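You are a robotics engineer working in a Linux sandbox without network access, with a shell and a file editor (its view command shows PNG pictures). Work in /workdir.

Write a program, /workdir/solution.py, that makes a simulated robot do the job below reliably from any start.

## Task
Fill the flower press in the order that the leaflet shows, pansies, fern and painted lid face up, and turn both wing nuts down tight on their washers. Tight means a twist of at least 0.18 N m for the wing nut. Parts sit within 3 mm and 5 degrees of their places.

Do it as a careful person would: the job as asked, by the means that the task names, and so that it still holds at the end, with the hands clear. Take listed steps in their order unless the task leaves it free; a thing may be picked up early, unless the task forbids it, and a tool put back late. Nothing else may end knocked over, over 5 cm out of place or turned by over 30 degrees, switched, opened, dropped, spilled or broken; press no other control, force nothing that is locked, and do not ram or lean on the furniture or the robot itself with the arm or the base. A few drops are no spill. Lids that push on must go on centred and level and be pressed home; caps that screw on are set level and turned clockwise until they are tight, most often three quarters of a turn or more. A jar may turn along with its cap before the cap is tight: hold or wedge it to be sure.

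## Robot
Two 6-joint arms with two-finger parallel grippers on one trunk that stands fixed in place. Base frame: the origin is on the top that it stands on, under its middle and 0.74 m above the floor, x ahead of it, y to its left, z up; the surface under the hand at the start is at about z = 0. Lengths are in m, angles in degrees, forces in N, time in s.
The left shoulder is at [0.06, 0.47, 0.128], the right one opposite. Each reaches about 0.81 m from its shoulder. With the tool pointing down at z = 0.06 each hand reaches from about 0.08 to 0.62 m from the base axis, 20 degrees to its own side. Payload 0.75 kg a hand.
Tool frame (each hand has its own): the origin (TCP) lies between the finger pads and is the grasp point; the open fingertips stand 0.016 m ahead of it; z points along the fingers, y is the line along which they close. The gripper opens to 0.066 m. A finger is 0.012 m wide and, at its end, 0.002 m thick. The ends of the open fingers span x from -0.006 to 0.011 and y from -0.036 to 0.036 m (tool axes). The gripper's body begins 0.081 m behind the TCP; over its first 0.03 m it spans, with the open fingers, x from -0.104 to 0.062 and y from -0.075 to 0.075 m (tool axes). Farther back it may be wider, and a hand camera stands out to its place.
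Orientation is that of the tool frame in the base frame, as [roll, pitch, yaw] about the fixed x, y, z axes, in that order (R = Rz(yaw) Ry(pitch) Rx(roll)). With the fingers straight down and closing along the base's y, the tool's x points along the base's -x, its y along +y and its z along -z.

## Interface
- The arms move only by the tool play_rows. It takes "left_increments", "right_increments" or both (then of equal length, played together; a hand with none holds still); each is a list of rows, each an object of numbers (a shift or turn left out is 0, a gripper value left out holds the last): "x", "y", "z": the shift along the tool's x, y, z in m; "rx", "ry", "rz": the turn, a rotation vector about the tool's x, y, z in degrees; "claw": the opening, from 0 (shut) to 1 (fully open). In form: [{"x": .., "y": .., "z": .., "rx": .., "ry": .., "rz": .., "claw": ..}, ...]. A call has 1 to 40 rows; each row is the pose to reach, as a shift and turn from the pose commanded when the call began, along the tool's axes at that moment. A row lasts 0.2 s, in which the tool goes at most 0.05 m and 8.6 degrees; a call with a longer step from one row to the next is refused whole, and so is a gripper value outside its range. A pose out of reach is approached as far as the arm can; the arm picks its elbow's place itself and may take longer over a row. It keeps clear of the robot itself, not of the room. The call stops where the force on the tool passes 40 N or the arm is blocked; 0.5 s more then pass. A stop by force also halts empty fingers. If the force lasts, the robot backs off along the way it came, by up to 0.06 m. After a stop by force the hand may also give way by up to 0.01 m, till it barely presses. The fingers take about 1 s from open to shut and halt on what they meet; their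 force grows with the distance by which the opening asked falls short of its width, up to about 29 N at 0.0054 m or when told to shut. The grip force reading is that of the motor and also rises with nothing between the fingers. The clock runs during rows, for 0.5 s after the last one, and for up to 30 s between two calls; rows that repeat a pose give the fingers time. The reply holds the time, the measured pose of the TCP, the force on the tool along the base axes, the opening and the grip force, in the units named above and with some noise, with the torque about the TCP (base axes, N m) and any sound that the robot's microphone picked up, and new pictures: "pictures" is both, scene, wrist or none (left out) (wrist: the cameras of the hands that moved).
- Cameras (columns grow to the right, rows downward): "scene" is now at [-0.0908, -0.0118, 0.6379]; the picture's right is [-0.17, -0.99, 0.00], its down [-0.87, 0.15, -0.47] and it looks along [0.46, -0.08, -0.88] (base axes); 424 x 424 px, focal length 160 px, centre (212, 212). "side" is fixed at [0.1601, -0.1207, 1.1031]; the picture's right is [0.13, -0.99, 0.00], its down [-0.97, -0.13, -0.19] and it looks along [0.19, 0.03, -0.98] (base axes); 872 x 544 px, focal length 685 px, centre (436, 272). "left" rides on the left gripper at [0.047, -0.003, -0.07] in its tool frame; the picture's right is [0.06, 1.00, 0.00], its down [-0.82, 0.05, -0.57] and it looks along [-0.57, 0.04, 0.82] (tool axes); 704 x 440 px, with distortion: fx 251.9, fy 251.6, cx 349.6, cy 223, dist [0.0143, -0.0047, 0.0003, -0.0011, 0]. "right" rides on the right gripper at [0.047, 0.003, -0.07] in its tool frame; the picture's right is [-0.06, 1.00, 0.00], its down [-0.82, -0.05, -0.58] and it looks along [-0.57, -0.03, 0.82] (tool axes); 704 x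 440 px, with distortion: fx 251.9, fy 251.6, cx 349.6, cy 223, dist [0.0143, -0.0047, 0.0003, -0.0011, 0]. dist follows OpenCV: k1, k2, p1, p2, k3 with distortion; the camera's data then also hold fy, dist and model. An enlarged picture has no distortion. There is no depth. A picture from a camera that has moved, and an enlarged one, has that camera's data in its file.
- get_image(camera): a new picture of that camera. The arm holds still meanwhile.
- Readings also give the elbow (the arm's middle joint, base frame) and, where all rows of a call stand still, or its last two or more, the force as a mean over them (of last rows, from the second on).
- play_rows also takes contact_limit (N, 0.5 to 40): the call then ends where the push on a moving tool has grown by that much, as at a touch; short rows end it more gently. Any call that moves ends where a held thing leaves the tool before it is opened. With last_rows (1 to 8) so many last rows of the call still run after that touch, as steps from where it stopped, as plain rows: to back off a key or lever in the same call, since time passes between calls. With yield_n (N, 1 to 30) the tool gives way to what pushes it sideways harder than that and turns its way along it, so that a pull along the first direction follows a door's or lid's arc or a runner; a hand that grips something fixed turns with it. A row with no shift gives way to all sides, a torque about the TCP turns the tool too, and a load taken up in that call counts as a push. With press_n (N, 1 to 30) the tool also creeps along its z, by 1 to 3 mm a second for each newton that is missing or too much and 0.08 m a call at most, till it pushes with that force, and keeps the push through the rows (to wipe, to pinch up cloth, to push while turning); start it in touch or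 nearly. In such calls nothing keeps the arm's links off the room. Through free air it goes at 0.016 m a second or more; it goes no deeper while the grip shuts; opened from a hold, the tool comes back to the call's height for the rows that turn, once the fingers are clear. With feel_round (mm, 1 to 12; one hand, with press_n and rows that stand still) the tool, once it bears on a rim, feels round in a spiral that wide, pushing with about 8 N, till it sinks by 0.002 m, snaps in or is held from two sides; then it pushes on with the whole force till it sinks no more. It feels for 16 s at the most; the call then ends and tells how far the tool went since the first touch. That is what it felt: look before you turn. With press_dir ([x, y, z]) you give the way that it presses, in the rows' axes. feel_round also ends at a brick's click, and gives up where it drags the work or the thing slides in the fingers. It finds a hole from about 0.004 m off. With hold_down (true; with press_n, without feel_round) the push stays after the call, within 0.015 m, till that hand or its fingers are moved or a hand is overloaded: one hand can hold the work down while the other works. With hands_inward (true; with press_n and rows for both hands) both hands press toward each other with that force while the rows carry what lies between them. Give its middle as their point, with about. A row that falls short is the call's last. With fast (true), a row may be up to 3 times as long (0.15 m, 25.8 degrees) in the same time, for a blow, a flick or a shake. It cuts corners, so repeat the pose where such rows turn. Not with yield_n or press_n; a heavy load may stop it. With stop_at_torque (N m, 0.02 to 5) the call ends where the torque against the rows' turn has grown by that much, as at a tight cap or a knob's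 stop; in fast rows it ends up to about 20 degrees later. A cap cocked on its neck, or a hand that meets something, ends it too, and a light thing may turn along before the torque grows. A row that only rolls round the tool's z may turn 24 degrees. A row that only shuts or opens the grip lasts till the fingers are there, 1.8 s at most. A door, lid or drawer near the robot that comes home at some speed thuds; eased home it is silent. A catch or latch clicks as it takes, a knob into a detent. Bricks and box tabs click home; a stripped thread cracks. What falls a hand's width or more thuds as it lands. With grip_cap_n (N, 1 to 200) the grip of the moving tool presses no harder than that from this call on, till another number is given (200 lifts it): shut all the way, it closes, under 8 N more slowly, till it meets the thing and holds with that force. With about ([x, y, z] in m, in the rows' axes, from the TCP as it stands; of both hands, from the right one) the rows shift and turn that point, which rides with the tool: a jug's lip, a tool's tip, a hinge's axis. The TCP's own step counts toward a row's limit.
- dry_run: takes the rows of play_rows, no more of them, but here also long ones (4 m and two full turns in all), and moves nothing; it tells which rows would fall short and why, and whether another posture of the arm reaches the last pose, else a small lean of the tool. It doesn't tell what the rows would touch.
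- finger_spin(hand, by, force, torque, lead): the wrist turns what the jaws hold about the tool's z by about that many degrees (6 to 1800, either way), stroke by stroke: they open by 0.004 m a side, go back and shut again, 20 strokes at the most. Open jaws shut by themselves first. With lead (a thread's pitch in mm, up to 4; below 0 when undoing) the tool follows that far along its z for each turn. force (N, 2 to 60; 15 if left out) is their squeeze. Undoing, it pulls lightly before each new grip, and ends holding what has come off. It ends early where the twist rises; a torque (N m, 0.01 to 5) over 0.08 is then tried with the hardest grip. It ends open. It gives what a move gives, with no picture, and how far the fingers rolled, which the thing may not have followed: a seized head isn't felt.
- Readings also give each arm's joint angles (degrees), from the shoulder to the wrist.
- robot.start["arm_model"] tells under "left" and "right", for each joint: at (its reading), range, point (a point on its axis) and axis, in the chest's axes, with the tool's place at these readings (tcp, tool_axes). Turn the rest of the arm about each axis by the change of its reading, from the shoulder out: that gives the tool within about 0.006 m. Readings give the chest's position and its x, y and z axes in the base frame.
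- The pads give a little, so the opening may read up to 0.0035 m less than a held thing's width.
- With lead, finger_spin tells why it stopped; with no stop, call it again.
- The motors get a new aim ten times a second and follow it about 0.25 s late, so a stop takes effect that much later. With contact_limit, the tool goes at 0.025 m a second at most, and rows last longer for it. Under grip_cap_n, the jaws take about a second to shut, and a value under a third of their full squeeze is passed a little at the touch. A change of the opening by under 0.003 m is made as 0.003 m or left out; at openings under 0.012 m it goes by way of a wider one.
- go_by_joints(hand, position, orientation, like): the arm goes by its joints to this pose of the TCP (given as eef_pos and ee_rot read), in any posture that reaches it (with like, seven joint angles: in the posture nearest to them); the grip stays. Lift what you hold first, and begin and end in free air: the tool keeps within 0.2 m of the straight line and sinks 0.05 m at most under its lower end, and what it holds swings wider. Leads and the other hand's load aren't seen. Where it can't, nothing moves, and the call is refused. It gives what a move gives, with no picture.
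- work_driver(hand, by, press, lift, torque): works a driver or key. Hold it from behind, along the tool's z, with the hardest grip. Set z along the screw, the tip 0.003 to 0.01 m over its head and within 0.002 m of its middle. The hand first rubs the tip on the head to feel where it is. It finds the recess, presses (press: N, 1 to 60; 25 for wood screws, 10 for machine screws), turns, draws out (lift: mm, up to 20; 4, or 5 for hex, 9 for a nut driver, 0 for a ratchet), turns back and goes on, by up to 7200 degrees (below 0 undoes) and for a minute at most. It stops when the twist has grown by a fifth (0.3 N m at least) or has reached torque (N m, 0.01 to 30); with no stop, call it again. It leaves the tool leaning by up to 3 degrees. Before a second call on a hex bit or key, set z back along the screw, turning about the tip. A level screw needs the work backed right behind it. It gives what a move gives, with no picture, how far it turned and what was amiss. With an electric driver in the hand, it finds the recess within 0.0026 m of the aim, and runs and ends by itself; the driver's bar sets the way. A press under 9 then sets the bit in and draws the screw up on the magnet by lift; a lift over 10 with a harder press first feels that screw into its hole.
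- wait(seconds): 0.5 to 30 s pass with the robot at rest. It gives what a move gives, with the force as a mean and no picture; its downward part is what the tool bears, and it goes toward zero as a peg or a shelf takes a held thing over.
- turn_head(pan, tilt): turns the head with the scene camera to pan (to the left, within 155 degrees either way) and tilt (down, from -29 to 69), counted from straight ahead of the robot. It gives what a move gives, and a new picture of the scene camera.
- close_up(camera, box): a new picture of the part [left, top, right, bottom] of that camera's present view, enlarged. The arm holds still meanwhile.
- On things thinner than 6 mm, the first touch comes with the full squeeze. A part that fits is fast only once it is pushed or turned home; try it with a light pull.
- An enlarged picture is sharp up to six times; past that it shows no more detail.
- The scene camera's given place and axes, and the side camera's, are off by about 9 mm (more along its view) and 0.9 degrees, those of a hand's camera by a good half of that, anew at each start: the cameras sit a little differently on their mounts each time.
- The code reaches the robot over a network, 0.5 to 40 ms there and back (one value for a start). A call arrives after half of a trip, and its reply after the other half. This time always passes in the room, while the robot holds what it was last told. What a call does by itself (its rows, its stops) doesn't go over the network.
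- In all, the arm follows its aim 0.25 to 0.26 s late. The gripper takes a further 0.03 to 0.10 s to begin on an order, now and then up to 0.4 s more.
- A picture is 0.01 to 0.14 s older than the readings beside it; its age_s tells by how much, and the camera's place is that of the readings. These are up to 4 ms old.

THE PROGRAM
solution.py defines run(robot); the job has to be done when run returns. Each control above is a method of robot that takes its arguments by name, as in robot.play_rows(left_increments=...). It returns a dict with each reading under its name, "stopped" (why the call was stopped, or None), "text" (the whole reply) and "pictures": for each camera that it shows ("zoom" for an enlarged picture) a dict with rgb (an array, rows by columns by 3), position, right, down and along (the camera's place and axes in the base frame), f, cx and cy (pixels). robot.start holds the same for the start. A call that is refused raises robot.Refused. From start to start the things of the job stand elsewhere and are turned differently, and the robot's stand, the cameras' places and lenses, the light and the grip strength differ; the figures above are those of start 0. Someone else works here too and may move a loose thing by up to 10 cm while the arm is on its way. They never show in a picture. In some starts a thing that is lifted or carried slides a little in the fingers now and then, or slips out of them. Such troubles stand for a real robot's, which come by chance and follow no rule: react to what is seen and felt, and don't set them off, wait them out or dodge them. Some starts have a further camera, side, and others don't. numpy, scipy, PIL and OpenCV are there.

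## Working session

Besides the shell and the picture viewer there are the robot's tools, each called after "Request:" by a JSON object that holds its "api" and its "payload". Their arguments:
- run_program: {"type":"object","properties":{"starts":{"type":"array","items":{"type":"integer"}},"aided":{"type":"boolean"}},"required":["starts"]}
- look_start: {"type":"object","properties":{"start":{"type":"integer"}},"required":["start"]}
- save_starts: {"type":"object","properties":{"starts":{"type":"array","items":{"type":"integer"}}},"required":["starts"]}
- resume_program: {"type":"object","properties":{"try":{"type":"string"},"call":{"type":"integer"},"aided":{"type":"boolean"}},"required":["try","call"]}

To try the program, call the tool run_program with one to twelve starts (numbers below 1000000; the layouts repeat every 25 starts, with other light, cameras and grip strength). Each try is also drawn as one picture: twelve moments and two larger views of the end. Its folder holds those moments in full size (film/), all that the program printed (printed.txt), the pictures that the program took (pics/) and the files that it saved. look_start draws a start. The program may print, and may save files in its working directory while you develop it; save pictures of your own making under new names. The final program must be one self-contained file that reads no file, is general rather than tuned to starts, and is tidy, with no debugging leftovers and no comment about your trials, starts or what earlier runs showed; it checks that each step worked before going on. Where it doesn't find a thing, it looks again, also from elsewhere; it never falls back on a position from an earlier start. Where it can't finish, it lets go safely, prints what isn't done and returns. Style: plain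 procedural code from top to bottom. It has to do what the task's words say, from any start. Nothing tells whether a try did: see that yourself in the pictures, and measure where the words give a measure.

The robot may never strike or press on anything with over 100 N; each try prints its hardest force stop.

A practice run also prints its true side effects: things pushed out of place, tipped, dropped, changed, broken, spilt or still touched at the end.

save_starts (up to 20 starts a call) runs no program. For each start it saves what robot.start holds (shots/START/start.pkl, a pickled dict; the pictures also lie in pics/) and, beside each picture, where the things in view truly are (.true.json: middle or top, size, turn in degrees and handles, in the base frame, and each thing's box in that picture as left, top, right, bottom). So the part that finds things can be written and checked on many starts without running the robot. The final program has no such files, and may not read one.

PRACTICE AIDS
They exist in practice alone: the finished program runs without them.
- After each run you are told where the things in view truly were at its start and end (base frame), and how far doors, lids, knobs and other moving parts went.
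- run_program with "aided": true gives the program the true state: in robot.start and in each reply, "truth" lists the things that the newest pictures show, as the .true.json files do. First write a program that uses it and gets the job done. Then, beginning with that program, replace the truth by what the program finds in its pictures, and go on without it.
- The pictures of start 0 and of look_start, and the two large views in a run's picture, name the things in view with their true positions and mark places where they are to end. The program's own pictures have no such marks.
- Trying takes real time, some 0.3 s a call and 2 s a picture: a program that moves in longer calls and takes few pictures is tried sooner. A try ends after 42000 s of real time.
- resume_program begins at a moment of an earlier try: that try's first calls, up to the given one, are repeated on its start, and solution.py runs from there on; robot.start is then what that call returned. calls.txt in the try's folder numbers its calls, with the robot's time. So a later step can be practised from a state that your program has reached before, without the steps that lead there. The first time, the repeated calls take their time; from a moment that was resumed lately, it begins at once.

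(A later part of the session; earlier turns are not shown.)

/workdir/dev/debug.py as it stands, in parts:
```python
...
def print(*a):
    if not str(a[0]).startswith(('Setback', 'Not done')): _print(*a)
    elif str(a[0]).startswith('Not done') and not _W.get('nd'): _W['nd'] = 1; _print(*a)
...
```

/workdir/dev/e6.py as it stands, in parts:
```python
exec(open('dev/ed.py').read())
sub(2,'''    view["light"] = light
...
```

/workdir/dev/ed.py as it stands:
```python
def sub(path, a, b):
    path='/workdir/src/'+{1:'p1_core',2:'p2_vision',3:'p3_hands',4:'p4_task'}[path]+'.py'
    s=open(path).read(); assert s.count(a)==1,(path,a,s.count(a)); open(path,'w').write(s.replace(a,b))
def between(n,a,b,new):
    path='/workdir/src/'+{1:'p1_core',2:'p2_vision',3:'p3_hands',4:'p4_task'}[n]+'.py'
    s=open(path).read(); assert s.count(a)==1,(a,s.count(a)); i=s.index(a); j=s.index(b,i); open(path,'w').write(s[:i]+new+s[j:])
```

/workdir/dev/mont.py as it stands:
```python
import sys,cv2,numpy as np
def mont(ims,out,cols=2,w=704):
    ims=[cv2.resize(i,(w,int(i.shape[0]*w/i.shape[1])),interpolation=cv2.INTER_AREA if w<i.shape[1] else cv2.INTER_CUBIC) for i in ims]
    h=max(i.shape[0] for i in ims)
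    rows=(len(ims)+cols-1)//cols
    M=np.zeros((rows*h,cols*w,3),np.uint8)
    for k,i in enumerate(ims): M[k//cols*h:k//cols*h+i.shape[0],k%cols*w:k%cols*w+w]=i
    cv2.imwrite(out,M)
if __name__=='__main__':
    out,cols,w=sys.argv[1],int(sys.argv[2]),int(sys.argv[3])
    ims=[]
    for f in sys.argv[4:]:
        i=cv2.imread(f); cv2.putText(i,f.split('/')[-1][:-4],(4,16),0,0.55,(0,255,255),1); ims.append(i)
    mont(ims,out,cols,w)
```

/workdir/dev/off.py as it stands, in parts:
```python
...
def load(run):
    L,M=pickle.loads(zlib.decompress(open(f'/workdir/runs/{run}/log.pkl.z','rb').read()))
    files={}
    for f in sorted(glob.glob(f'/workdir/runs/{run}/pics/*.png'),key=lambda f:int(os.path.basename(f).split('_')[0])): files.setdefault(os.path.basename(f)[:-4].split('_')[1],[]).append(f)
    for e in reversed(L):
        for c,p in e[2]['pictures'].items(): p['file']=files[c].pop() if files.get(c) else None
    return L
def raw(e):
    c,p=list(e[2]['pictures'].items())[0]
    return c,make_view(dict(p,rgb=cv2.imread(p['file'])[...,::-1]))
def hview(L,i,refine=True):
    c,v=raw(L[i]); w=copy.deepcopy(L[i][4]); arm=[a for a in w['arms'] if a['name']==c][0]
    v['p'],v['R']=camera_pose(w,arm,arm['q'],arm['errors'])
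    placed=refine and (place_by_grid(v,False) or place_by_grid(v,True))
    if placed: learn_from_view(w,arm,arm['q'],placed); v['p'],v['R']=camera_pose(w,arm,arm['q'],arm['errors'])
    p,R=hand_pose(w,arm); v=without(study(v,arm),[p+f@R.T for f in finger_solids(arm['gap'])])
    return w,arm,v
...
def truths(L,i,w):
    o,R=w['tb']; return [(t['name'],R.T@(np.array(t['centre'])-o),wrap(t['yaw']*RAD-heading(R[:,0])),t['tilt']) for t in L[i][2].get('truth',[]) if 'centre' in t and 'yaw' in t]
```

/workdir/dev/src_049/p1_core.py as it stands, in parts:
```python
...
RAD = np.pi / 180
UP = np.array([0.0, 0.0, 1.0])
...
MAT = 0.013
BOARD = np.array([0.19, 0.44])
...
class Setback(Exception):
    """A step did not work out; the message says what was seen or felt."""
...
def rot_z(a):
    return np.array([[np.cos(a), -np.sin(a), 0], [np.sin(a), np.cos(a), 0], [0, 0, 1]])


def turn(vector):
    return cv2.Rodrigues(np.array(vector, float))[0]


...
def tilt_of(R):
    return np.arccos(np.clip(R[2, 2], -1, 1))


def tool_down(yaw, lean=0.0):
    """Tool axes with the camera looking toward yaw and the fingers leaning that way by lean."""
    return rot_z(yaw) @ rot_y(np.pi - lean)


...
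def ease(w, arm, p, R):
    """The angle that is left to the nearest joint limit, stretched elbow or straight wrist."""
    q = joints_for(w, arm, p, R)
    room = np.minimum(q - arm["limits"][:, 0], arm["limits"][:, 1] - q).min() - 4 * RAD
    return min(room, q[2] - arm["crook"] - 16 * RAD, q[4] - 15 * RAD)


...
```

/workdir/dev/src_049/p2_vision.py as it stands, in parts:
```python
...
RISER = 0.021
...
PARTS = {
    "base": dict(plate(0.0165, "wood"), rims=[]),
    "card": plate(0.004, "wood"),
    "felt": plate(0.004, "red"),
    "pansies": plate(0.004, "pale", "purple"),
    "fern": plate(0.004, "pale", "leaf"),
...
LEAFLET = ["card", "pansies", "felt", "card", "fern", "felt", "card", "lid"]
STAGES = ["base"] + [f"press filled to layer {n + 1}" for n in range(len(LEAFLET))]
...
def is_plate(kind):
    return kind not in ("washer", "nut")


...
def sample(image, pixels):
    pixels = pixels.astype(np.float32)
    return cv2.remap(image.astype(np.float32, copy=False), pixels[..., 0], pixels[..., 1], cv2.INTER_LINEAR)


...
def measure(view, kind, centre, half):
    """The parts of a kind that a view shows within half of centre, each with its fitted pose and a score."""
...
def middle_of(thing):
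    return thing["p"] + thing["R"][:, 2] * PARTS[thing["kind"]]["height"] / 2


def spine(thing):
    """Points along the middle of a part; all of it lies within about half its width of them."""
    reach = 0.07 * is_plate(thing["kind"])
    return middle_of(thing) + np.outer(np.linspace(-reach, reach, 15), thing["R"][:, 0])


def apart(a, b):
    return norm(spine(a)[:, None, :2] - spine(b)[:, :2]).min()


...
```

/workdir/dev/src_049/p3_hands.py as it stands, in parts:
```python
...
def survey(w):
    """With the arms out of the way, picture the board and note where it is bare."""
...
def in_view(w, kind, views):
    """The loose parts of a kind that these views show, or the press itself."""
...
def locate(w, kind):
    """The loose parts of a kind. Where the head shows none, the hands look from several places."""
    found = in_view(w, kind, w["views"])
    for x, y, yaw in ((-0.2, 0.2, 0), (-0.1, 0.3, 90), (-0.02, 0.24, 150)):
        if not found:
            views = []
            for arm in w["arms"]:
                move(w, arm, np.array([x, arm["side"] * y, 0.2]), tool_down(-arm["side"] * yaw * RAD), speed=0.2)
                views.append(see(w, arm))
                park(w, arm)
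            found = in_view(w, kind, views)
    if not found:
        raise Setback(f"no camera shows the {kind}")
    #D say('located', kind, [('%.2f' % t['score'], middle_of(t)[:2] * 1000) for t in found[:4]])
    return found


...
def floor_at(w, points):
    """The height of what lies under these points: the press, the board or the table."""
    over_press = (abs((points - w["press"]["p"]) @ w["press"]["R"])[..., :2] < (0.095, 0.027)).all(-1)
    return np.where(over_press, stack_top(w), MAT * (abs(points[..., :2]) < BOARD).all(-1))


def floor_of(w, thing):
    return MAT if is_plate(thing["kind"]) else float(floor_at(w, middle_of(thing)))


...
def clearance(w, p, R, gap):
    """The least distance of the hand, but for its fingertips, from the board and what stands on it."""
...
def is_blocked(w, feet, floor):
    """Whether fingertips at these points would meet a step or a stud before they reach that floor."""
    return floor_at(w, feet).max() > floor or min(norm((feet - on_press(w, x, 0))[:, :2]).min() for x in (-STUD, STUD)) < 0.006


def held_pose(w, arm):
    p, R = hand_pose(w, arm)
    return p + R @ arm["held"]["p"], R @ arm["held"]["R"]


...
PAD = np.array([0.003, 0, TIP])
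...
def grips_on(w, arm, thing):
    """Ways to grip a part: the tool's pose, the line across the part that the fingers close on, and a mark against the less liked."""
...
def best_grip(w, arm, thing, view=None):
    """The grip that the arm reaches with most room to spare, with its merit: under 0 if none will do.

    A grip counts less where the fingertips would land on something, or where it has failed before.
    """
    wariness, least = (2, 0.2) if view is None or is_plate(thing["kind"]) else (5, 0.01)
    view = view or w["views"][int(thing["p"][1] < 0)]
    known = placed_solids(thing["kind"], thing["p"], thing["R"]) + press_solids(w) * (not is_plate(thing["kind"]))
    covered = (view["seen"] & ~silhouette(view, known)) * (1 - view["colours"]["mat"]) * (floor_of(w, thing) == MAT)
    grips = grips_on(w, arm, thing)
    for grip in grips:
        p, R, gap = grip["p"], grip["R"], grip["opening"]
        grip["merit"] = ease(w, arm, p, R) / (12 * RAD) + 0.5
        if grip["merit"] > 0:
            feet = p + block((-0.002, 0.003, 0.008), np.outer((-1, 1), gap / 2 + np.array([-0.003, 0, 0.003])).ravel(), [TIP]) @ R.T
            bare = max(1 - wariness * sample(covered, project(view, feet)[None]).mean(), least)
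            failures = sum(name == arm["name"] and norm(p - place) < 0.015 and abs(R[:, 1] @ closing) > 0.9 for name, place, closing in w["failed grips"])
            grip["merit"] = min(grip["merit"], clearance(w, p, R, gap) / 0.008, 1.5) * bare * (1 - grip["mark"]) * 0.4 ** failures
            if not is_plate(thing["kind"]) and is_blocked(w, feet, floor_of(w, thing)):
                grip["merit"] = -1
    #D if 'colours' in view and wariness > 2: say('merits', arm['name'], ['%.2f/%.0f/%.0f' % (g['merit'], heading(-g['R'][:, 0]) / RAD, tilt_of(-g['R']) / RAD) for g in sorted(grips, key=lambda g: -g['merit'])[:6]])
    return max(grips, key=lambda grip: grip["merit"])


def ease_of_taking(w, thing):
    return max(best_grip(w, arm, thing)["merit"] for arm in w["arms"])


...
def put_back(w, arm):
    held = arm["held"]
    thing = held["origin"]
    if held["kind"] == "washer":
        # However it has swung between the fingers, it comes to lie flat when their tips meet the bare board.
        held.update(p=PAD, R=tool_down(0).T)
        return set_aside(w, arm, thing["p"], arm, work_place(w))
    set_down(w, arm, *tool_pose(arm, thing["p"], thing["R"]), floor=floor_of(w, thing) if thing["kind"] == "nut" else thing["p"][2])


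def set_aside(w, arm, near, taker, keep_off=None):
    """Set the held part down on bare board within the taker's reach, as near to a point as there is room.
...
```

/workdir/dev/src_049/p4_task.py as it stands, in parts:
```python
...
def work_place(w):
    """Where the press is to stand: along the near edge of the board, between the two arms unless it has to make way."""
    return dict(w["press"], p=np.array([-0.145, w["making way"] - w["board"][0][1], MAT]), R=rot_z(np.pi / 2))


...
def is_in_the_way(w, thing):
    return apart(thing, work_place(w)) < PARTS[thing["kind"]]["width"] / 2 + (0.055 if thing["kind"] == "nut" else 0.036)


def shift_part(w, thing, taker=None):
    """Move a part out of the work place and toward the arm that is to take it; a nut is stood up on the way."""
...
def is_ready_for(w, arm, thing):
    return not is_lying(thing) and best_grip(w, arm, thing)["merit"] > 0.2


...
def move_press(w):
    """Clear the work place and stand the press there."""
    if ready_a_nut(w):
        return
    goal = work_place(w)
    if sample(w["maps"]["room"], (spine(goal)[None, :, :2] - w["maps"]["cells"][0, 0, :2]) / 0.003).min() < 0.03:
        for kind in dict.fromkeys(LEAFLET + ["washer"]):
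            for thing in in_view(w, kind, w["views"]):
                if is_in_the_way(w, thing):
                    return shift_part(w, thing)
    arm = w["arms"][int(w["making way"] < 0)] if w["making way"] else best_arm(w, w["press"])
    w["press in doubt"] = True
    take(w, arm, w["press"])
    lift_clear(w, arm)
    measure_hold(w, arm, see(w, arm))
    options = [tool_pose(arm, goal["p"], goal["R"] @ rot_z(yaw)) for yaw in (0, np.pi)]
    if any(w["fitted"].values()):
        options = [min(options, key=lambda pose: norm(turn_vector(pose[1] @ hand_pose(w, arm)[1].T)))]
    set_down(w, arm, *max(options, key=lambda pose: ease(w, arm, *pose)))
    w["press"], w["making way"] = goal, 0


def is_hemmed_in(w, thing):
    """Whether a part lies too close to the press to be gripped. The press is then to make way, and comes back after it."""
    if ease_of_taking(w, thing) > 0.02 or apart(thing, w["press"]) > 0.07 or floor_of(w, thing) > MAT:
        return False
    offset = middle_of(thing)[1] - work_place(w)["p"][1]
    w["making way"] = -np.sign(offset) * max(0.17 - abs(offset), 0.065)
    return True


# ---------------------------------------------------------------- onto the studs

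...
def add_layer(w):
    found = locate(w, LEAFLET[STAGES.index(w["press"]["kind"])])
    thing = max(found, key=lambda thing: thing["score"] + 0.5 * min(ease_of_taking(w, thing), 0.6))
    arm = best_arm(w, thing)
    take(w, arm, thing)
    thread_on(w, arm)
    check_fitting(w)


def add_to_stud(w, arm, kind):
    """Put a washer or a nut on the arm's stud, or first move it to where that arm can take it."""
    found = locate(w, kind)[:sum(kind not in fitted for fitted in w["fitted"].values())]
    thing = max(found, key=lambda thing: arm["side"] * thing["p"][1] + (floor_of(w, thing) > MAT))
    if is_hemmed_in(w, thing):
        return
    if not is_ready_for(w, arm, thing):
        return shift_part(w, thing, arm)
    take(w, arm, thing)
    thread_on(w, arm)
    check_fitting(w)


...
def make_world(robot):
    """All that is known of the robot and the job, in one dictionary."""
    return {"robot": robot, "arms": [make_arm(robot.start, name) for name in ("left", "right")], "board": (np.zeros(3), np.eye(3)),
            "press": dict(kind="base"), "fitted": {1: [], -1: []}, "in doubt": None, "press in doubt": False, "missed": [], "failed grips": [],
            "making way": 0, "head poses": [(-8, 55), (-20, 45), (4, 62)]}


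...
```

```bash
cd /workdir; ls runs | tail -12; cat dev/brief.py; cat dev/m0.py dev/m_slip.py dev/build.py dev/off.py dev/pv.py; python3 dev/brief.py 049_start218 440 520 | cut -c1-220 | head -60
```

```text
046_start5010
046_start5011
047_start5000
048_start5000
049_start212
049_start213
049_start214
049_start215
049_start216
049_start217
049_start218
049_start219
import sys,re
run=sys.argv[1]; a=int(sys.argv[2]) if len(sys.argv)>2 else 0; b=int(sys.argv[3]) if len(sys.argv)>3 else 99999
for l in open(f'/workdir/runs/{run}/dbg.txt'):
    m=re.match(r'\[(\d+)\] (\w+)',l)
    if not m: print(l.rstrip()[:200]); continue
    if not a<=int(m.group(1))<=b or m.group(2) in('first','settled','press'): continue
    l=re.sub(r' T\[.*?\]','',l); l=re.sub(r'array\((.*?)\)',r'\1',l); l=re.sub(r'\[ +','[',l); l=re.sub(r' +\]',']',l); l=re.sub(r"'play', 'drive', 'step_joints', ",'',l)
    print(re.sub(r' +',' ',l).rstrip()[:165])


_rng = None; _inj = dict(left=None, count=0); _MAXSET = 30
_take, _play = take, play
def take(w, arm, thing):
    global _rng
    if _rng is None: _rng = np.random.default_rng(int(abs(w["board"][0][0]) * 1e7))
    _inj["left"] = None
    _take(w, arm, thing)
    if _inj["count"] < 5 and _rng.random() < 0.33: _inj["left"] = int(_rng.integers(4, 24))
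def play(w, arm, poses, claws=None, **options):
    if not arm["held"] or _inj["left"] is None or claws is not None: return _play(w, arm, poses, claws, **options)
    if _inj["left"] >= len(poses):
        _inj["left"] -= len(poses); return _play(w, arm, poses, claws, **options)
    k, _inj["left"] = max(_inj["left"], 1), None; _inj["count"] += 1
    _play(w, arm, poses[:k], **options); kind = arm["held"]["kind"]; at = held_pose(w, arm)[0]
    _play(w, arm, [poses[k - 1]] * 4, [min(arm["gap"] + 0.012, OPENING)] * 4)
    reply = _play(w, arm, [poses[k - 1]] * 2, [0, 0])
    say('DROPPED', kind, at * 1000, trs(w, kind, fresh=arm["name"], near=at * [1, 1, 0]))
    return dict(reply, stopped="injected slip")
"""build.py main.py [run_folder call]  -> development solution.py"""
import sys,glob,pickle,zlib,base64
src=''.join(open(f).read() for f in sorted(glob.glob('/workdir/src/p*.py')))
src=src.replace('#D ','')
state,base='',0
if len(sys.argv)>2:
    base=int(sys.argv[3]); M=pickle.loads(zlib.decompress(open(f'/workdir/runs/{sys.argv[2]}/log.pkl.z','rb').read()))[1]
    state=base64.b64encode(zlib.compress(M[base])).decode()
open('/workdir/solution.py','w').write(src+open('/workdir/dev/debug.py').read()+''.join(open('/workdir/dev/'+f).read() for f in sys.argv[1].split('+'))+f'\n_BASE={base}\n_STATE={state!r}\n')
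"""offline helpers"""
import sys,glob,pickle,zlib,json,os,time,copy
sys.path.insert(0,'/workdir/dev')
exec(''.join(open(f).read() for f in sorted(glob.glob('/workdir/src/p*.py'))))
from mont import mont
np.set_printoptions(precision=1,suppress=True,linewidth=200)
def load(run):
    L,M=pickle.loads(zlib.decompress(open(f'/workdir/runs/{run}/log.pkl.z','rb').read()))
    files={}
    for f in sorted(glob.glob(f'/workdir/runs/{run}/pics/*.png'),key=lambda f:int(os.path.basename(f).split('_')[0])): files.setdefault(os.path.basename(f)[:-4].split('_')[1],[]).append(f)
    for e in reversed(L):
        for c,p in e[2]['pictures'].items(): p['file']=files[c].pop() if files.get(c) else None
    return L
def raw(e):
    c,p=list(e[2]['pictures'].items())[0]
    return c,make_view(dict(p,rgb=cv2.imread(p['file'])[...,::-1]))
def hview(L,i,refine=True):
    c,v=raw(L[i]); w=copy.deepcopy(L[i][4]); arm=[a for a in w['arms'] if a['name']==c][0]
    v['p'],v['R']=camera_pose(w,arm,arm['q'],arm['errors'])
    placed=refine and (place_by_grid(v,False) or place_by_grid(v,True))
    if placed: learn_from_view(w,arm,arm['q'],placed); v['p'],v['R']=camera_pose(w,arm,arm['q'],arm['errors'])
    p,R=hand_pose(w,arm); v=without(study(v,arm),[p+f@R.T for f in finger_solids(arm['gap'])])
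    return w,arm,v
def board_frame(s):
    T={(t['name'],tuple(t['centre'])):t for f in glob.glob(f'/workdir/shots/{s%25}/pics/*.true.json') for t in json.load(open(f))['things'] if 'centre' in t}.values()
    Ls=np.array(sorted([t['centre'][:2] for t in T if t['name'][:4] in('corr','felt','fern','pans','pain')],key=lambda c:c[1]))
    R=rot_z(-np.arctan(np.polyfit(Ls[:,1],Ls[:,0],1)[0]))
    return np.r_[Ls.mean(0),0]-R[:,0]*0.02,R,list(T)
def rect(v,c,half,res,R=np.eye(3)):
    a,b=np.meshgrid(np.arange(-half,half,res),np.arange(half,-half,-res))
    q=project(v,c+a[...,None]*R[:,0]+b[...,None]*R[:,1]).astype(np.float32)
    return cv2.remap(v['rgb'],q[...,0],q[...,1],cv2.INTER_CUBIC)[...,::-1].copy()

def zview(L,i):
    c,v=raw(L[i]); return study(dict(v,**L[i][4]['head']),{})
def draw(v,things,im=None,k=1):
    im=cv2.resize(v['rgb'][...,::-1],None,fx=k,fy=k,interpolation=cv2.INTER_CUBIC) if im is None else im
    for t in things:
        pts,_=outline(v,t['kind'],t['p'],t['R'])
        for u in (project(v,pts)+.5)*k-.5: cv2.circle(im,tuple(np.round(u).astype(int).tolist()),int(k>2),(0,255,0) if t['kind']!='base' else (0,0,255),-1)
    return im
def truths(L,i,w):
    o,R=w['tb']; return [(t['name'],R.T@(np.array(t['centre'])-o),wrap(t['yaw']*RAD-heading(R[:,0])),t['tilt']) for t in L[i][2].get('truth',[]) if 'centre' in t and 'yaw' in t]
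"""pv.py run base cols width i1 i2 ... : pictures by call number"""
exec(open('dev/off.py').read())
L=load(sys.argv[1]); base=int(sys.argv[2]); ims=[]
for i in sys.argv[5:]:
    k=int(i)-base
    while not L[k][2]['pictures']: k-=1
    im=raw(L[k])[1]['rgb'][...,::-1].copy(); cv2.putText(im,str(k+base),(4,18),0,0.6,(0,255,255),2); ims.append(im)
mont(ims,'pics/a1.png',int(sys.argv[3]),int(sys.argv[4]))
[442] closer felt 0.94 [20.3 408. 23.] tilt 0 roll 0 | [20.3 408. 23.] y180 t0
[445] gripped l p[-11.3 406.5 35.5] yaw0.1 z[-0.6 0.7] gap53.4 gf12.1 F[-2.1 2. 0.] miss [0.4 -1.5 0.5] merit 0.0
[450] DROPPED felt [-85.1 177. 101.9] | [-80.7 178.4 27.] y101 t22
[450] SETBACK the left arm was stopped: injected slip
[462] seated felt 0.05 -0.10 [-1.7 0.3 -1.8] [0. 0.3] | [-146.8 139.7 40.] y-89 t0
[462] SETBACK the felt is not seen in its place on the press
[491] located felt [('0.75', [-81. , 173.5])]
[491] SETBACK neither hand can grip the felt where it lies
[517] located felt [('0.77', [-80.9, 173.2])]
[517] SETBACK neither hand can grip the felt where it lies
```

```bash
cd /workdir; python3 dev/brief.py 049_start215 640 800 | cut -c1-240 | head -70; ls runs/049_start215 runs/049_start215/film
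```

```text
[640] hold 0.74 moved 0.3 [3. -0.2 16.5] z [1.3 -0.1] at [-144.3 153.6 103.8] tilt [-0.1 1.4] | [-144.1 152.5 105.] y-68 t1
[640] body 0.68 [-143.5 103.7 13.] 90.1 | [-144.3 102.5 50.] y90 t0
[643] studs 0.88 [-143.6 102.1 13.] 90.1
[646] studs 0.88 [-144.2 102.1 13.] 90.1
[649] hold 0.90 moved 0.7 [2.6 -0.2 17.1] z [1.3 -0.1] at [-144.7 180.7 102.] tilt [-0.2 1.4] | [-145. 180.5 104.] y-68 t1
[651] over l p[-143.9 179.4 109.6] yaw-89.8 z[0.4 -0.8] gap21.5 gf19.2 F[0.8 -2.4 -0.3] [-144. 181.8 92.5] 120.0
[652] dipped l p[-143.2 180.5 96.7] yaw-89.8 z[-0.2 0.8] gap21.5 gf19.5 F[-1.5 5.7 0.8] [-143.5 183.3 79.6] 119.9
[654] hold 0.85 moved 0.4 [2.4 -0.2 17.4] z [1.3 -0.1] at [-143.7 182.8 79.3] tilt [0.2 0.6] | [-144. 182.5 81.] y-67 t2
[655] slid l p[-144.8 180.6 88.4] yaw-89.9 z[-0.1 0.2] gap21.5 gf19.5 F[3.3 -6.4 1.8] [-145.1 183.1 71.] 119.9
[660] body 0.94 [-143.7 101.6 13.] 90.0 | [-144.3 102.5 50.] y90 t0
[660] seated washer 0.89 0.87 [-1.4 1.6 -0.4] [0. 0.] | [-145. 182.5 71.] y-68 t0
[661] MARK next: put on the right washer t=1177 cpu=142
[686] located washer [('0.84', [-94. , 131.7])]
[690] closer washer 0.92 [-93.6 125.9 14.5] tilt 0 roll 0 | [-93.2 125.4 15.] y53 t180
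[690] merits right ['0.19/-0/0', '0.01/180/0', '-0.00/150/22', '-0.00/-0/22', '-0.00/180/22', '-0.01/-45/22']
[696] SETBACK the hand's camera does not show the washer where it was seen before
[725] located washer [('0.69', [-94. , 131.8])]
[729] closer washer 0.93 [-93.6 125.9 14.5] tilt 0 roll 0 | [-93.2 125.4 15.] y53 t180
[729] merits right ['0.19/-0/0', '0.02/180/0', '-0.00/-0/22', '-0.00/180/22', '-0.00/150/22', '-0.01/-45/22']
[735] SETBACK the hand's camera does not show the washer where it was seen before
[776] SETBACK no camera shows the washer
runs/049_start215:
calls.txt
dbg.txt
film
film.png
log.pkl.z
pics
printed.txt
solution.py

runs/049_start215/film:
00_0s.png
01_78s.png
02_141s.png
03_299s.png
04_464s.png
05_792s.png
06_979s.png
07_1345s.png
08_1660s.png
09_2274s.png
10_2655s.png
11_3082s.png
```

```bash
cd /workdir; python3 dev/pv.py 049_start215 0 2 700 686 690 696 735; grep -n "MARK" runs/049_start215/dbg.txt | tail -4; grep -n "MARK" runs/049_start218/dbg.txt | tail -4; cp pics/a1.png pics/a2.png; python3 dev/pv.py 049_start218 0 2 700 462 490 489 450; cat dev/debug.py
```

```text
185:[463] MARK next: put on layer 8 (lid) t=836 cpu=101
204:[500] MARK next: put on the left washer t=898 cpu=110
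239:[600] MARK next: put on the left washer t=1071 cpu=133
274:[661] MARK next: put on the right washer t=1177 cpu=142
100:[309] MARK next: put on layer 3 (felt) t=565 cpu=89
119:[350] MARK next: put on layer 4 (card) t=631 cpu=95
138:[389] MARK next: put on layer 5 (fern) t=696 cpu=102
157:[428] MARK next: put on layer 6 (felt) t=762 cpu=109

# ======== development wrapper (not part of the final program)
import pickle as _pk, copy as _cp, base64 as _b64, zlib as _zl, traceback as _tb, sys as _sys, time as _time
np.set_printoptions(precision=1, suppress=True, linewidth=200)
_LOG = []; _W = {}; _MARK = {}; _TXT = []; _MAXSET = 12
class _Rob:
    def __init__(s, r):
        s._r = r; s.start = r.start; s.Refused = r.Refused; s.truth = r.start.get('truth'); s.last = r.start
        s._keep('start', {}, r.start)
    def _keep(s, name, kw, rep):
        q = dict(rep); q['pictures'] = {c: {k: v for k, v in p.items() if k != 'rgb'} for c, p in rep.get('pictures', {}).items()}
        f = _sys._getframe(); st = []
        while f and len(st) < 12:
            st.append(f.f_code.co_name); f = f.f_back
        ws = _W.get('w')
        snap = _cp.deepcopy({k: v for k, v in ws.items() if k not in ('robot', 'head', 'maps', 'views')}) if ws and q['pictures'] else None
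        if snap and 'head' in ws: snap['head'] = {k: ws['head'][k] for k in 'pR'}
        _LOG.append((name, kw, q, st[2:], snap))
    def __getattr__(s, name):
        def call(**kw):
            rep = getattr(s._r, name)(**kw); s._keep(name, kw, rep)
            if rep.get('truth') and rep.get('pictures'): s.truth = rep['truth']
            if 'time_s' in rep: s.last = rep
            if rep.get('stopped'): say('STOPPED', _LOG[-1][3][:5], rep['stopped'][:90])
            if rep.get('sound'): say('SOUND', rep['sound'])
            return rep
        return call
def mark(w, name):
    take_readings(w, w['robot'].wait(seconds=0.5))
    n = len(_LOG) - 1 + _BASE
    _MARK[n] = _pk.dumps({k: (dict(v, rgb=v['rgb'] * 0) if k == 'head' else v) for k, v in w.items() if k not in ('robot', 'views', 'maps')})
    say('MARK next:', name, 't=%.0f cpu=%.0f' % (w['robot'].last['time_s'], _time.process_time()))
def say(*a): _TXT.append('[%d] ' % (len(_LOG) - 1 + _BASE) + ' '.join(map(str, a)))
def run(robot):
    r = _Rob(robot)
    try:
        if _STATE:
            w = _pk.loads(_zl.decompress(_b64.b64decode(_STATE))); w.setdefault('making way', 0); w.setdefault('failed grips', []); w['robot'] = r; w['setbacks'] = 0
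        else:
            if 'left' not in r.start.get('pictures', {}):
                r.start = dict(r.start, **r.wait(seconds=0.5)); r.start['pictures'] = {c: r.get_image(camera=c)['pictures'][c] for c in ('left', 'right')}
            w = make_world(r)
        _W['w'] = w
        if r.truth or r.last.get('truth'): true_board(w)
        main(w, bool(_STATE))
    except Exception:
        print(_tb.format_exc()[-900:]); say(_tb.format_exc())
    finally:
        print('calls', len(_LOG), 'cpu %.0f' % _time.process_time(), 'setbacks', _W['w'].get('setbacks', 0))
        open('dbg.txt', 'w').write('\n'.join(_TXT) + '\n')
        open('log.pkl.z', 'wb').write(_zl.compress(_pk.dumps((_LOG, _MARK))))
def main(w, resumed): do_job(w)
_print = print
def print(*a):
    if not str(a[0]).startswith(('Setback', 'Not done')): _print(*a)
    elif str(a[0]).startswith('Not done') and not _W.get('nd'): _W['nd'] = 1; _print(*a)
def true_board(w):
    if 'tb' not in w:
        T = w['robot'].start['truth']
        ys = {'felt': (0.408, -0.156), 'corr': (0.324, 0.156, -0.408), 'fern': (0.24,), 'pans': (-0.24,), 'pain': (-0.324,)}
        b = [t for t in T if 'project board' in t['name']][0]
        A, B = [], []
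        for t in T:
            if t['name'][:4] in ys and 'centre' in t:
                y = min(ys[t['name'][:4]], key=lambda y: abs(y - t['centre'][1] + b['centre'][1]))
                A.append(y); B.append(t['centre'][:2])
        c = np.polyfit(A, np.array(B), 1)
        R = rot_z(np.arctan2(-c[0, 0], c[0, 1]))
        w['tb'] = (np.r_[c[1], 0] - 0.02 * R[:, 0], R)
    return w['tb']
def tru(w, name, fresh=None):
    if not w['robot'].truth: return []
    name = 'press base' if name in STAGES else dict(pansies='pansy', nut='wing nut', lid='press lid', card='corr').get(name, name)
    if fresh: w['robot'].get_image(camera=fresh)
    o, R = true_board(w)
    return [(R.T @ (np.array(t['centre']) - o), wrap(t['yaw'] * RAD - heading(R[:, 0])), t['tilt']) for t in w['robot'].truth if name in t['name'] and 'centre' in t and 'yaw' in t]
def trs(w, name, fresh=None, near=None):
    T = tru(w, name, fresh)
    if near is not None: T = sorted(T, key=lambda t: norm(t[0] - near))[:1]
    return '| ' + ' '.join('%s y%.0f t%s' % (p * 1000, y / RAD, t) for p, y, t in T)
def hs(w, a):
    p, R = hand_pose(w, a); r = w['robot'].last; n = a['name']
    return '%s p%s yaw%.1f z%s gap%.1f gf%.1f F%s T%s' % (n[0], p * 1000, heading(-R[:, 0]) / RAD, R[:2, 2] / RAD, r[n + '_finger_gap'] * 1000, r[n + '_grip_force'], np.array(r[n + '_wrist_force']), r[n + '_ft_torque'])
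def nutstate(w, a, label):
    r = w['robot']; r.truth = r.last.get('truth') or r.truth
    say(label, hs(w, a), 'q5 %.0f' % (a['q'][5] / RAD), trs(w, 'nut', near=hand_pose(w, a)[0]), trs(w, 'base'))
```

View /workdir/pics/a2.png

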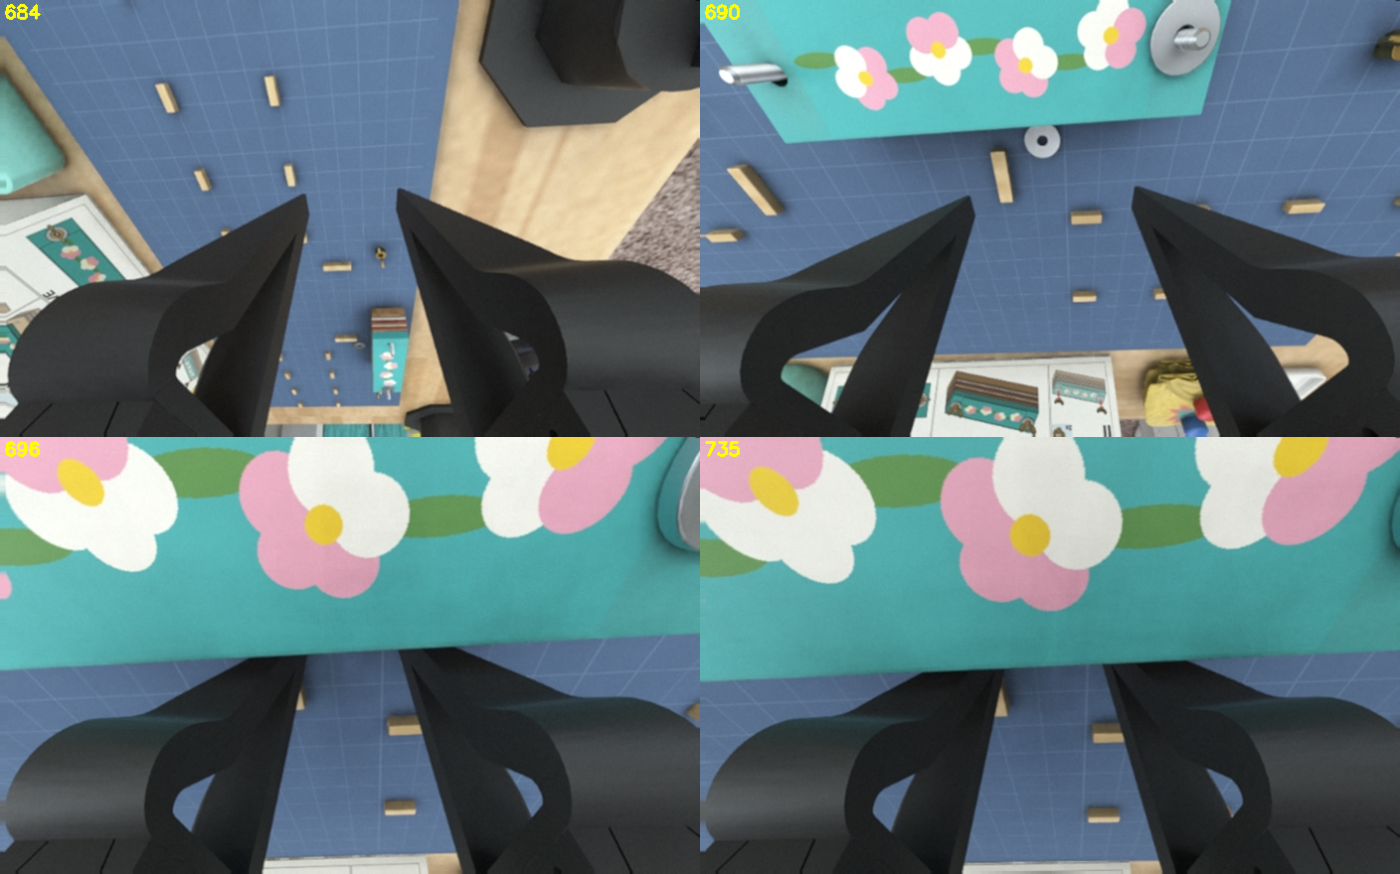

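View /workdir/pics/a1.png

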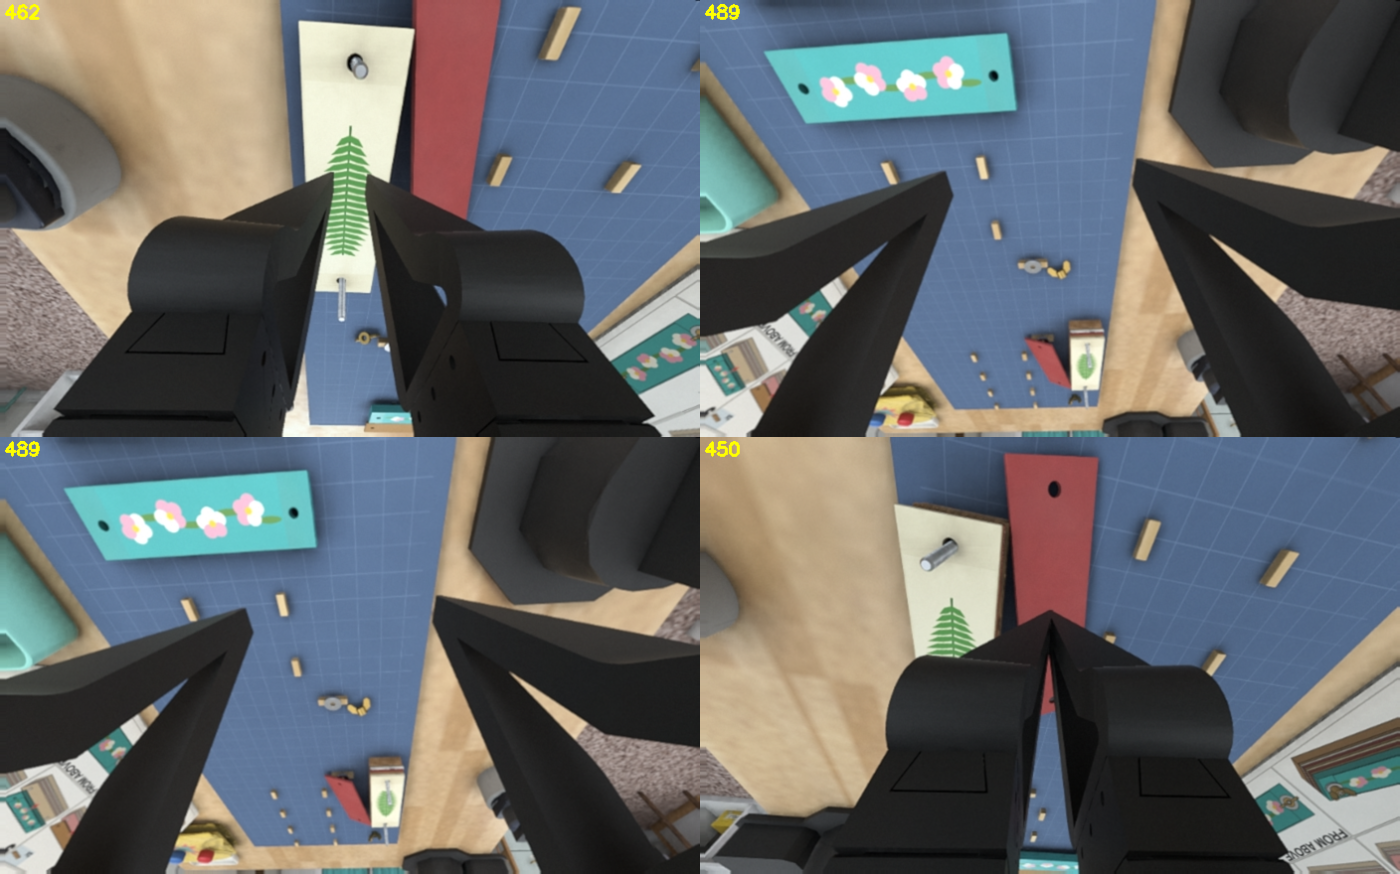

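```bash
cd /workdir; cat > dev/t90.py <<'EOF'
exec(open('dev/off.py').read())
def world_at(L,i):
    """world with head views and maps from the two zooms before entry i"""
    ks=[k for k in range(i,0,-1) if 'zoom' in L[k][2]['pictures']][:2][::-1]
    w=copy.deepcopy(L[ks[1]][4]); w.setdefault('failed grips',[])
    views=[raw(L[k])[1] for k in ks]; w['head']=dict(w['head'])
    global head_picture
    it=iter(views); head_picture=lambda w,c: dict(next(it),p=w['head']['p'],R=w['head']['R'])
    survey(w); return w
if __name__=='__main__':
    L=load('049_start218'); w=world_at(L,490)
    print(w['press']['p']*1000)
    print('head', [(t['score'],t['p']*1000,tilt_of(t['R'])/RAD) for t in in_view(w,'felt',w['views'])])
    for k in range(463,492):
        if set(L[k][2]['pictures'])&{'left','right'}:
            _,a,v=hview(L,k); print(k,a['name'])
            for t in measure(v,'felt',np.array([-0.08,0.175,RISER]),0.06):
                print('   %.2f'%t['score'],t['p']*1000,'tilt %.0f'%(tilt_of(t['R'])/RAD),t['R'][:,2]*100); thing=t
    print([t for t in truths(L,450,w) if 'felt' in t[0]])
    for name,t in (('seen',thing),('true',dict(kind='felt',p=np.array([-0.0815,0.1784,0.025]),R=rot_z(101*RAD)@turn([22*RAD,0,0])))):
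        print(name,t['R'][:,2]*100)
        for a in w['arms']:
            for g in grips_on(w,a,t): print('  ',a['name'],g['p']*1000,'ease %.0f'%(ease(w,a,g['p'],g['R'])/RAD),'clear %.1f'%(1000*clearance(w,g['p'],g['R'],g['opening'])))
    mont([v['rgb'][...,::-1].copy() for v in w['views']],'pics/a1.png',2,640)
EOF
python3 dev/t90.py
```

```text
[-145.5  140.2   13. ]
head []
474 left
479 right
484 left
   0.76 [-81.  173.9  13.6] tilt 1 [ -1.1   1.5 100. ]
489 right
[('felt pad', array([-0.1,  0.1,  0. ]), np.float64(-1.557350076126631), 0), ('felt pad', array([-0.1,  0.2,  0. ]), np.float64(1.758775502662595), 22)]
seen [ -1.1   1.5 100. ]
   left [-78.8 162.3  29.3] ease 10 clear -8.6
   left [-75.  142.6  29.3] ease 9 clear -8.8
   left [-70.1 118.1  29.3] ease 9 clear -5.2
   left [-83.4 185.8  29.4] ease 33 clear -7.3
   left [-87.3 205.4  29.4] ease 36 clear -3.5
   left [-92.1 230.   29.4] ease 41 clear -2.9
   right [-78.8 162.3  29.3] ease 21 clear -8.6
   right [-75.  142.6  29.3] ease 24 clear -8.8
   right [-70.1 118.1  29.3] ease 28 clear -5.2
   right [-83.4 185.8  29.4] ease 15 clear -7.3
   right [-87.3 205.4  29.4] ease 9 clear -3.5
   right [-92.1 230.   29.4] ease -16 clear -2.9
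true [36.8  7.1 92.7]
   left [-75.9 167.3  37.9] ease 22 clear -2.8
   left [-72.1 147.6  37.9] ease 17 clear -2.8
   left [-67.3 123.1  37.9] ease 10 clear -2.4
   left [-80.5 190.8  37.9] ease 27 clear 1.4
   left [-84.3 210.5  37.9] ease 30 clear -1.4
   left [-89.1 235.   37.9] ease 34 clear -1.4
   right [-75.9 167.3  37.9] ease -16 clear -2.8
   right [-72.1 147.6  37.9] ease 6 clear -2.8
   right [-67.3 123.1  37.9] ease 14 clear -2.4
   right [-80.5 190.8  37.9] ease -16 clear 1.4
   right [-84.3 210.5  37.9] ease -16 clear -1.4
   right [-89.1 235.   37.9] ease -16 clear -1.4
```

View /workdir/pics/a1.png

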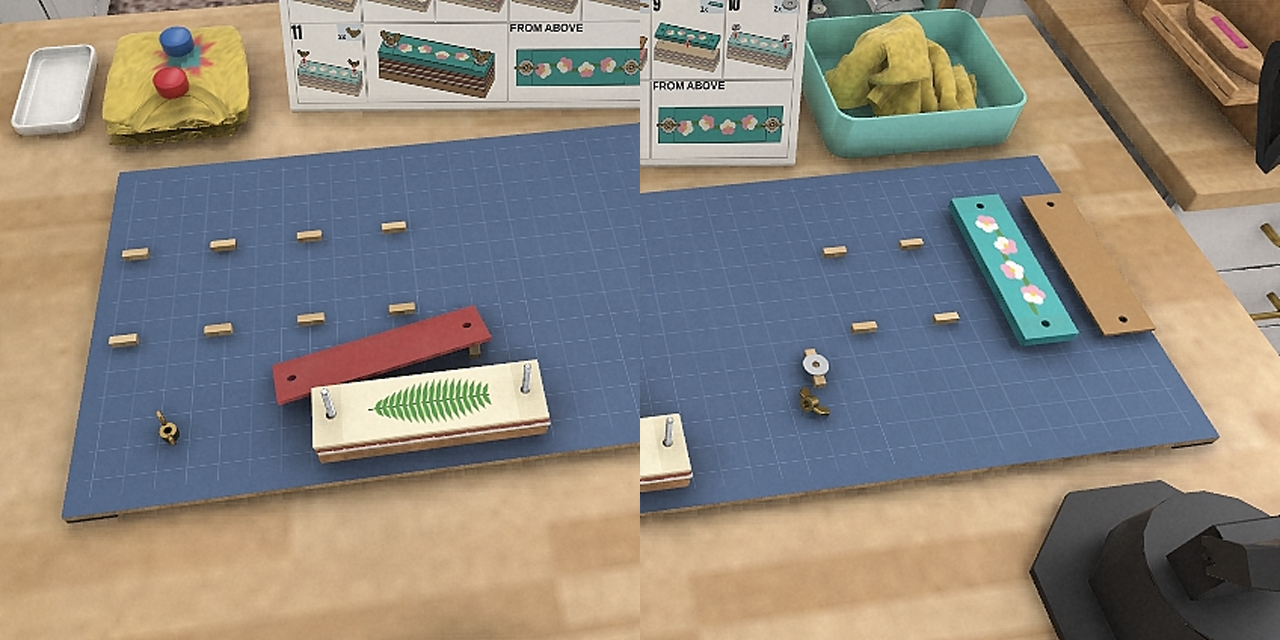

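```bash
cd /workdir; cat dev/ed.py; cat > dev/e50.py <<'EOF'
exec(open('dev/ed.py').read())
sub(3,'''def held_pose(w, arm):''','''def is_hidden(w, eye, thing):
    """Whether the press stands between a camera and a small part."""
    sight = np.linspace(middle_of(thing) - 0.015 * UP, eye, 40)
    return (floor_at(w, sight) > np.maximum(sight[:, 2], floor_of(w, thing))).any()


def held_pose(w, arm):''')
sub(3,'''            if not is_plate(thing["kind"]) and is_blocked(w, feet, floor_of(w, thing)):
''','''            eye = p + R @ arm["mount"][0] + 0.011 * UP
            if not is_plate(thing["kind"]) and (is_blocked(w, feet, floor_of(w, thing)) or is_hidden(w, eye, thing)):
''')
sub(3,'''    if not found:
        raise Setback(f"no camera shows the {kind}")
''','''    if not found:
        w["missed"].clear()
        raise Setback(f"no camera shows the {kind}")
''')
sub(3,'''        held.update(p=PAD, R=tool_down(0).T)
        return set_aside(w, arm, thing["p"], arm, work_place(w))
''','''        held.update(p=PAD, R=tool_down(0).T)
    if held["kind"] == "washer" or is_plate(held["kind"]) and tilt_of(thing["R"]) > 3 * RAD:
        return set_aside(w, arm, thing["p"], arm, work_place(w))
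''')
sub(4,'''    return apart(thing, work_place(w)) < PARTS[thing["kind"]]["width"] / 2 + (0.055 if thing["kind"] == "nut" else 0.036)
''','''    berth = 0.06 if thing["kind"] == w["hemmed in"] else 0.055 if thing["kind"] == "nut" else 0.036
    return apart(thing, work_place(w)) < PARTS[thing["kind"]]["width"] / 2 + berth
''')
between(4,'''    if sample(w["maps"]["room"], (spine(goal)''','''    arm = w["arms"][int(w["making way"] < 0)]''','''    crowded = sample(w["maps"]["room"], (spine(goal)[None, :, :2] - w["maps"]["cells"][0, 0, :2]) / 0.003).min() < 0.03
    for kind in dict.fromkeys(LEAFLET + ["washer"]):
        freed = kind == w["hemmed in"] and not w["making way"]
        for thing in locate(w, kind) if freed else in_view(w, kind, w["views"]) if crowded else ():
            if is_in_the_way(w, thing):
                return shift_part(w, thing)
''')
between(4,'''def is_hemmed_in(w, thing):''','''# ---------------------------------------------------------------- onto the studs''','''def make_way(w, kind, thing):
    """Have the press move off along the board's edge, clear of a thing. It comes back when no part of that kind is near its place."""
    home = work_place(w)
    shifts = [shift for shift in np.outer(np.arange(0.06, 0.32, 0.01), (1, -1)).ravel()
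              if abs(home["p"][1] + shift) < BOARD[1] - 0.1 and apart(thing, dict(home, p=home["p"] + [0, shift, 0])) > 0.1]
    w["making way"], w["hemmed in"] = (shifts + [0])[0], kind


def choose_part(w, kind, liking):
    """The loose part of a kind that is to go on next. Where the press hems it in or may hide it, the press is to make way first."""
    try:
        found = locate(w, kind)
    except Setback:
        make_way(w, kind, w["press"])
        raise
    thing = max(found if is_plate(kind) else found[:sum(kind not in fitted for fitted in w["fitted"].values())], key=liking)
    if ease_of_taking(w, thing) < 0.02 and apart(thing, w["press"]) < PARTS[kind]["width"] / 2 + 0.055 and floor_of(w, thing) <= MAT:
        make_way(w, kind, thing)
        raise Setback(f"the {kind} lies too close to the press")
    return thing


''')
sub(4,'''    found = locate(w, LEAFLET[STAGES.index(w["press"]["kind"])])
    thing = max(found, key=lambda thing: thing["score"] + 0.5 * min(ease_of_taking(w, thing), 0.6))
''','''    kind = LEAFLET[STAGES.index(w["press"]["kind"])]
    thing = choose_part(w, kind, lambda thing: thing["score"] + 0.5 * min(ease_of_taking(w, thing), 0.6))
''')
between(4,'''    found = locate(w, kind)[:sum(''','''    if not is_ready_for(w, arm, thing):
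        return shift_part''','''    thing = choose_part(w, kind, lambda thing: arm["side"] * thing["p"][1] + (floor_of(w, thing) > MAT))
''')
sub(4,'''"making way": 0, ''','''"making way": 0, "hemmed in": None, ''')
EOF
python3 dev/e50.py; sed -i "s/w.setdefault('making way', 0);/w.setdefault('hemmed in', None);/" dev/debug.py; diff -r src dev/src_049 | head -120
```

```text
def sub(path, a, b):
    path='/workdir/src/'+{1:'p1_core',2:'p2_vision',3:'p3_hands',4:'p4_task'}[path]+'.py'
    s=open(path).read(); assert s.count(a)==1,(path,a,s.count(a)); open(path,'w').write(s.replace(a,b))
def between(n,a,b,new):
    path='/workdir/src/'+{1:'p1_core',2:'p2_vision',3:'p3_hands',4:'p4_task'}[n]+'.py'
    s=open(path).read(); assert s.count(a)==1,(a,s.count(a)); i=s.index(a); j=s.index(b,i); open(path,'w').write(s[:i]+new+s[j:])
diff -r src/p3_hands.py dev/src_049/p3_hands.py
83d82
<         w["missed"].clear()
135,140d133
< def is_hidden(w, eye, thing):
<     """Whether the press stands between a camera and a small part."""
<     sight = np.linspace(middle_of(thing) - 0.015 * UP, eye, 40)
<     return (floor_at(w, sight) > np.maximum(sight[:, 2], floor_of(w, thing))).any()
< 
< 
275,276c268
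<             eye = p + R @ arm["mount"][0] + 0.011 * UP
<             if not is_plate(thing["kind"]) and (is_blocked(w, feet, floor_of(w, thing)) or is_hidden(w, eye, thing)):
---
>             if not is_plate(thing["kind"]) and is_blocked(w, feet, floor_of(w, thing)):
425d416
<     if held["kind"] == "washer" or is_plate(held["kind"]) and tilt_of(thing["R"]) > 3 * RAD:
diff -r src/p4_task.py dev/src_049/p4_task.py
32,33c32
<     berth = 0.06 if thing["kind"] == w["hemmed in"] else 0.055 if thing["kind"] == "nut" else 0.036
<     return apart(thing, work_place(w)) < PARTS[thing["kind"]]["width"] / 2 + berth
---
>     return apart(thing, work_place(w)) < PARTS[thing["kind"]]["width"] / 2 + (0.055 if thing["kind"] == "nut" else 0.036)
70,75c69,73
<     crowded = sample(w["maps"]["room"], (spine(goal)[None, :, :2] - w["maps"]["cells"][0, 0, :2]) / 0.003).min() < 0.03
<     for kind in dict.fromkeys(LEAFLET + ["washer"]):
<         freed = kind == w["hemmed in"] and not w["making way"]
<         for thing in locate(w, kind) if freed else in_view(w, kind, w["views"]) if crowded else ():
<             if is_in_the_way(w, thing):
<                 return shift_part(w, thing)
---
>     if sample(w["maps"]["room"], (spine(goal)[None, :, :2] - w["maps"]["cells"][0, 0, :2]) / 0.003).min() < 0.03:
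>         for kind in dict.fromkeys(LEAFLET + ["washer"]):
>             for thing in in_view(w, kind, w["views"]):
>                 if is_in_the_way(w, thing):
>                     return shift_part(w, thing)
88,107c86,92
< def make_way(w, kind, thing):
<     """Have the press move off along the board's edge, clear of a thing. It comes back when no part of that kind is near its place."""
<     home = work_place(w)
<     shifts = [shift for shift in np.outer(np.arange(0.06, 0.32, 0.01), (1, -1)).ravel()
<               if abs(home["p"][1] + shift) < BOARD[1] - 0.1 and apart(thing, dict(home, p=home["p"] + [0, shift, 0])) > 0.1]
<     w["making way"], w["hemmed in"] = (shifts + [0])[0], kind
< 
< 
< def choose_part(w, kind, liking):
<     """The loose part of a kind that is to go on next. Where the press hems it in or may hide it, the press is to make way first."""
<     try:
<         found = locate(w, kind)
<     except Setback:
<         make_way(w, kind, w["press"])
<         raise
<     thing = max(found if is_plate(kind) else found[:sum(kind not in fitted for fitted in w["fitted"].values())], key=liking)
<     if ease_of_taking(w, thing) < 0.02 and apart(thing, w["press"]) < PARTS[kind]["width"] / 2 + 0.055 and floor_of(w, thing) <= MAT:
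<         make_way(w, kind, thing)
<         raise Setback(f"the {kind} lies too close to the press")
<     return thing
---
> def is_hemmed_in(w, thing):
>     """Whether a part lies too close to the press to be gripped. The press is then to make way, and comes back after it."""
>     if ease_of_taking(w, thing) > 0.02 or apart(thing, w["press"]) > 0.07 or floor_of(w, thing) > MAT:
>         return False
>     offset = middle_of(thing)[1] - work_place(w)["p"][1]
>     w["making way"] = -np.sign(offset) * max(0.17 - abs(offset), 0.065)
>     return True
259,260c244,245
<     kind = LEAFLET[STAGES.index(w["press"]["kind"])]
<     thing = choose_part(w, kind, lambda thing: thing["score"] + 0.5 * min(ease_of_taking(w, thing), 0.6))
---
>     found = locate(w, LEAFLET[STAGES.index(w["press"]["kind"])])
>     thing = max(found, key=lambda thing: thing["score"] + 0.5 * min(ease_of_taking(w, thing), 0.6))
269c254,257
<     thing = choose_part(w, kind, lambda thing: arm["side"] * thing["p"][1] + (floor_of(w, thing) > MAT))
---
>     found = locate(w, kind)[:sum(kind not in fitted for fitted in w["fitted"].values())]
>     thing = max(found, key=lambda thing: arm["side"] * thing["p"][1] + (floor_of(w, thing) > MAT))
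>     if is_hemmed_in(w, thing):
>         return
427c415
<             "making way": 0, "hemmed in": None, "head poses": [(-8, 55), (-20, 45), (4, 62)]}
---
>             "making way": 0, "head poses": [(-8, 55), (-20, 45), (4, 62)]}
```

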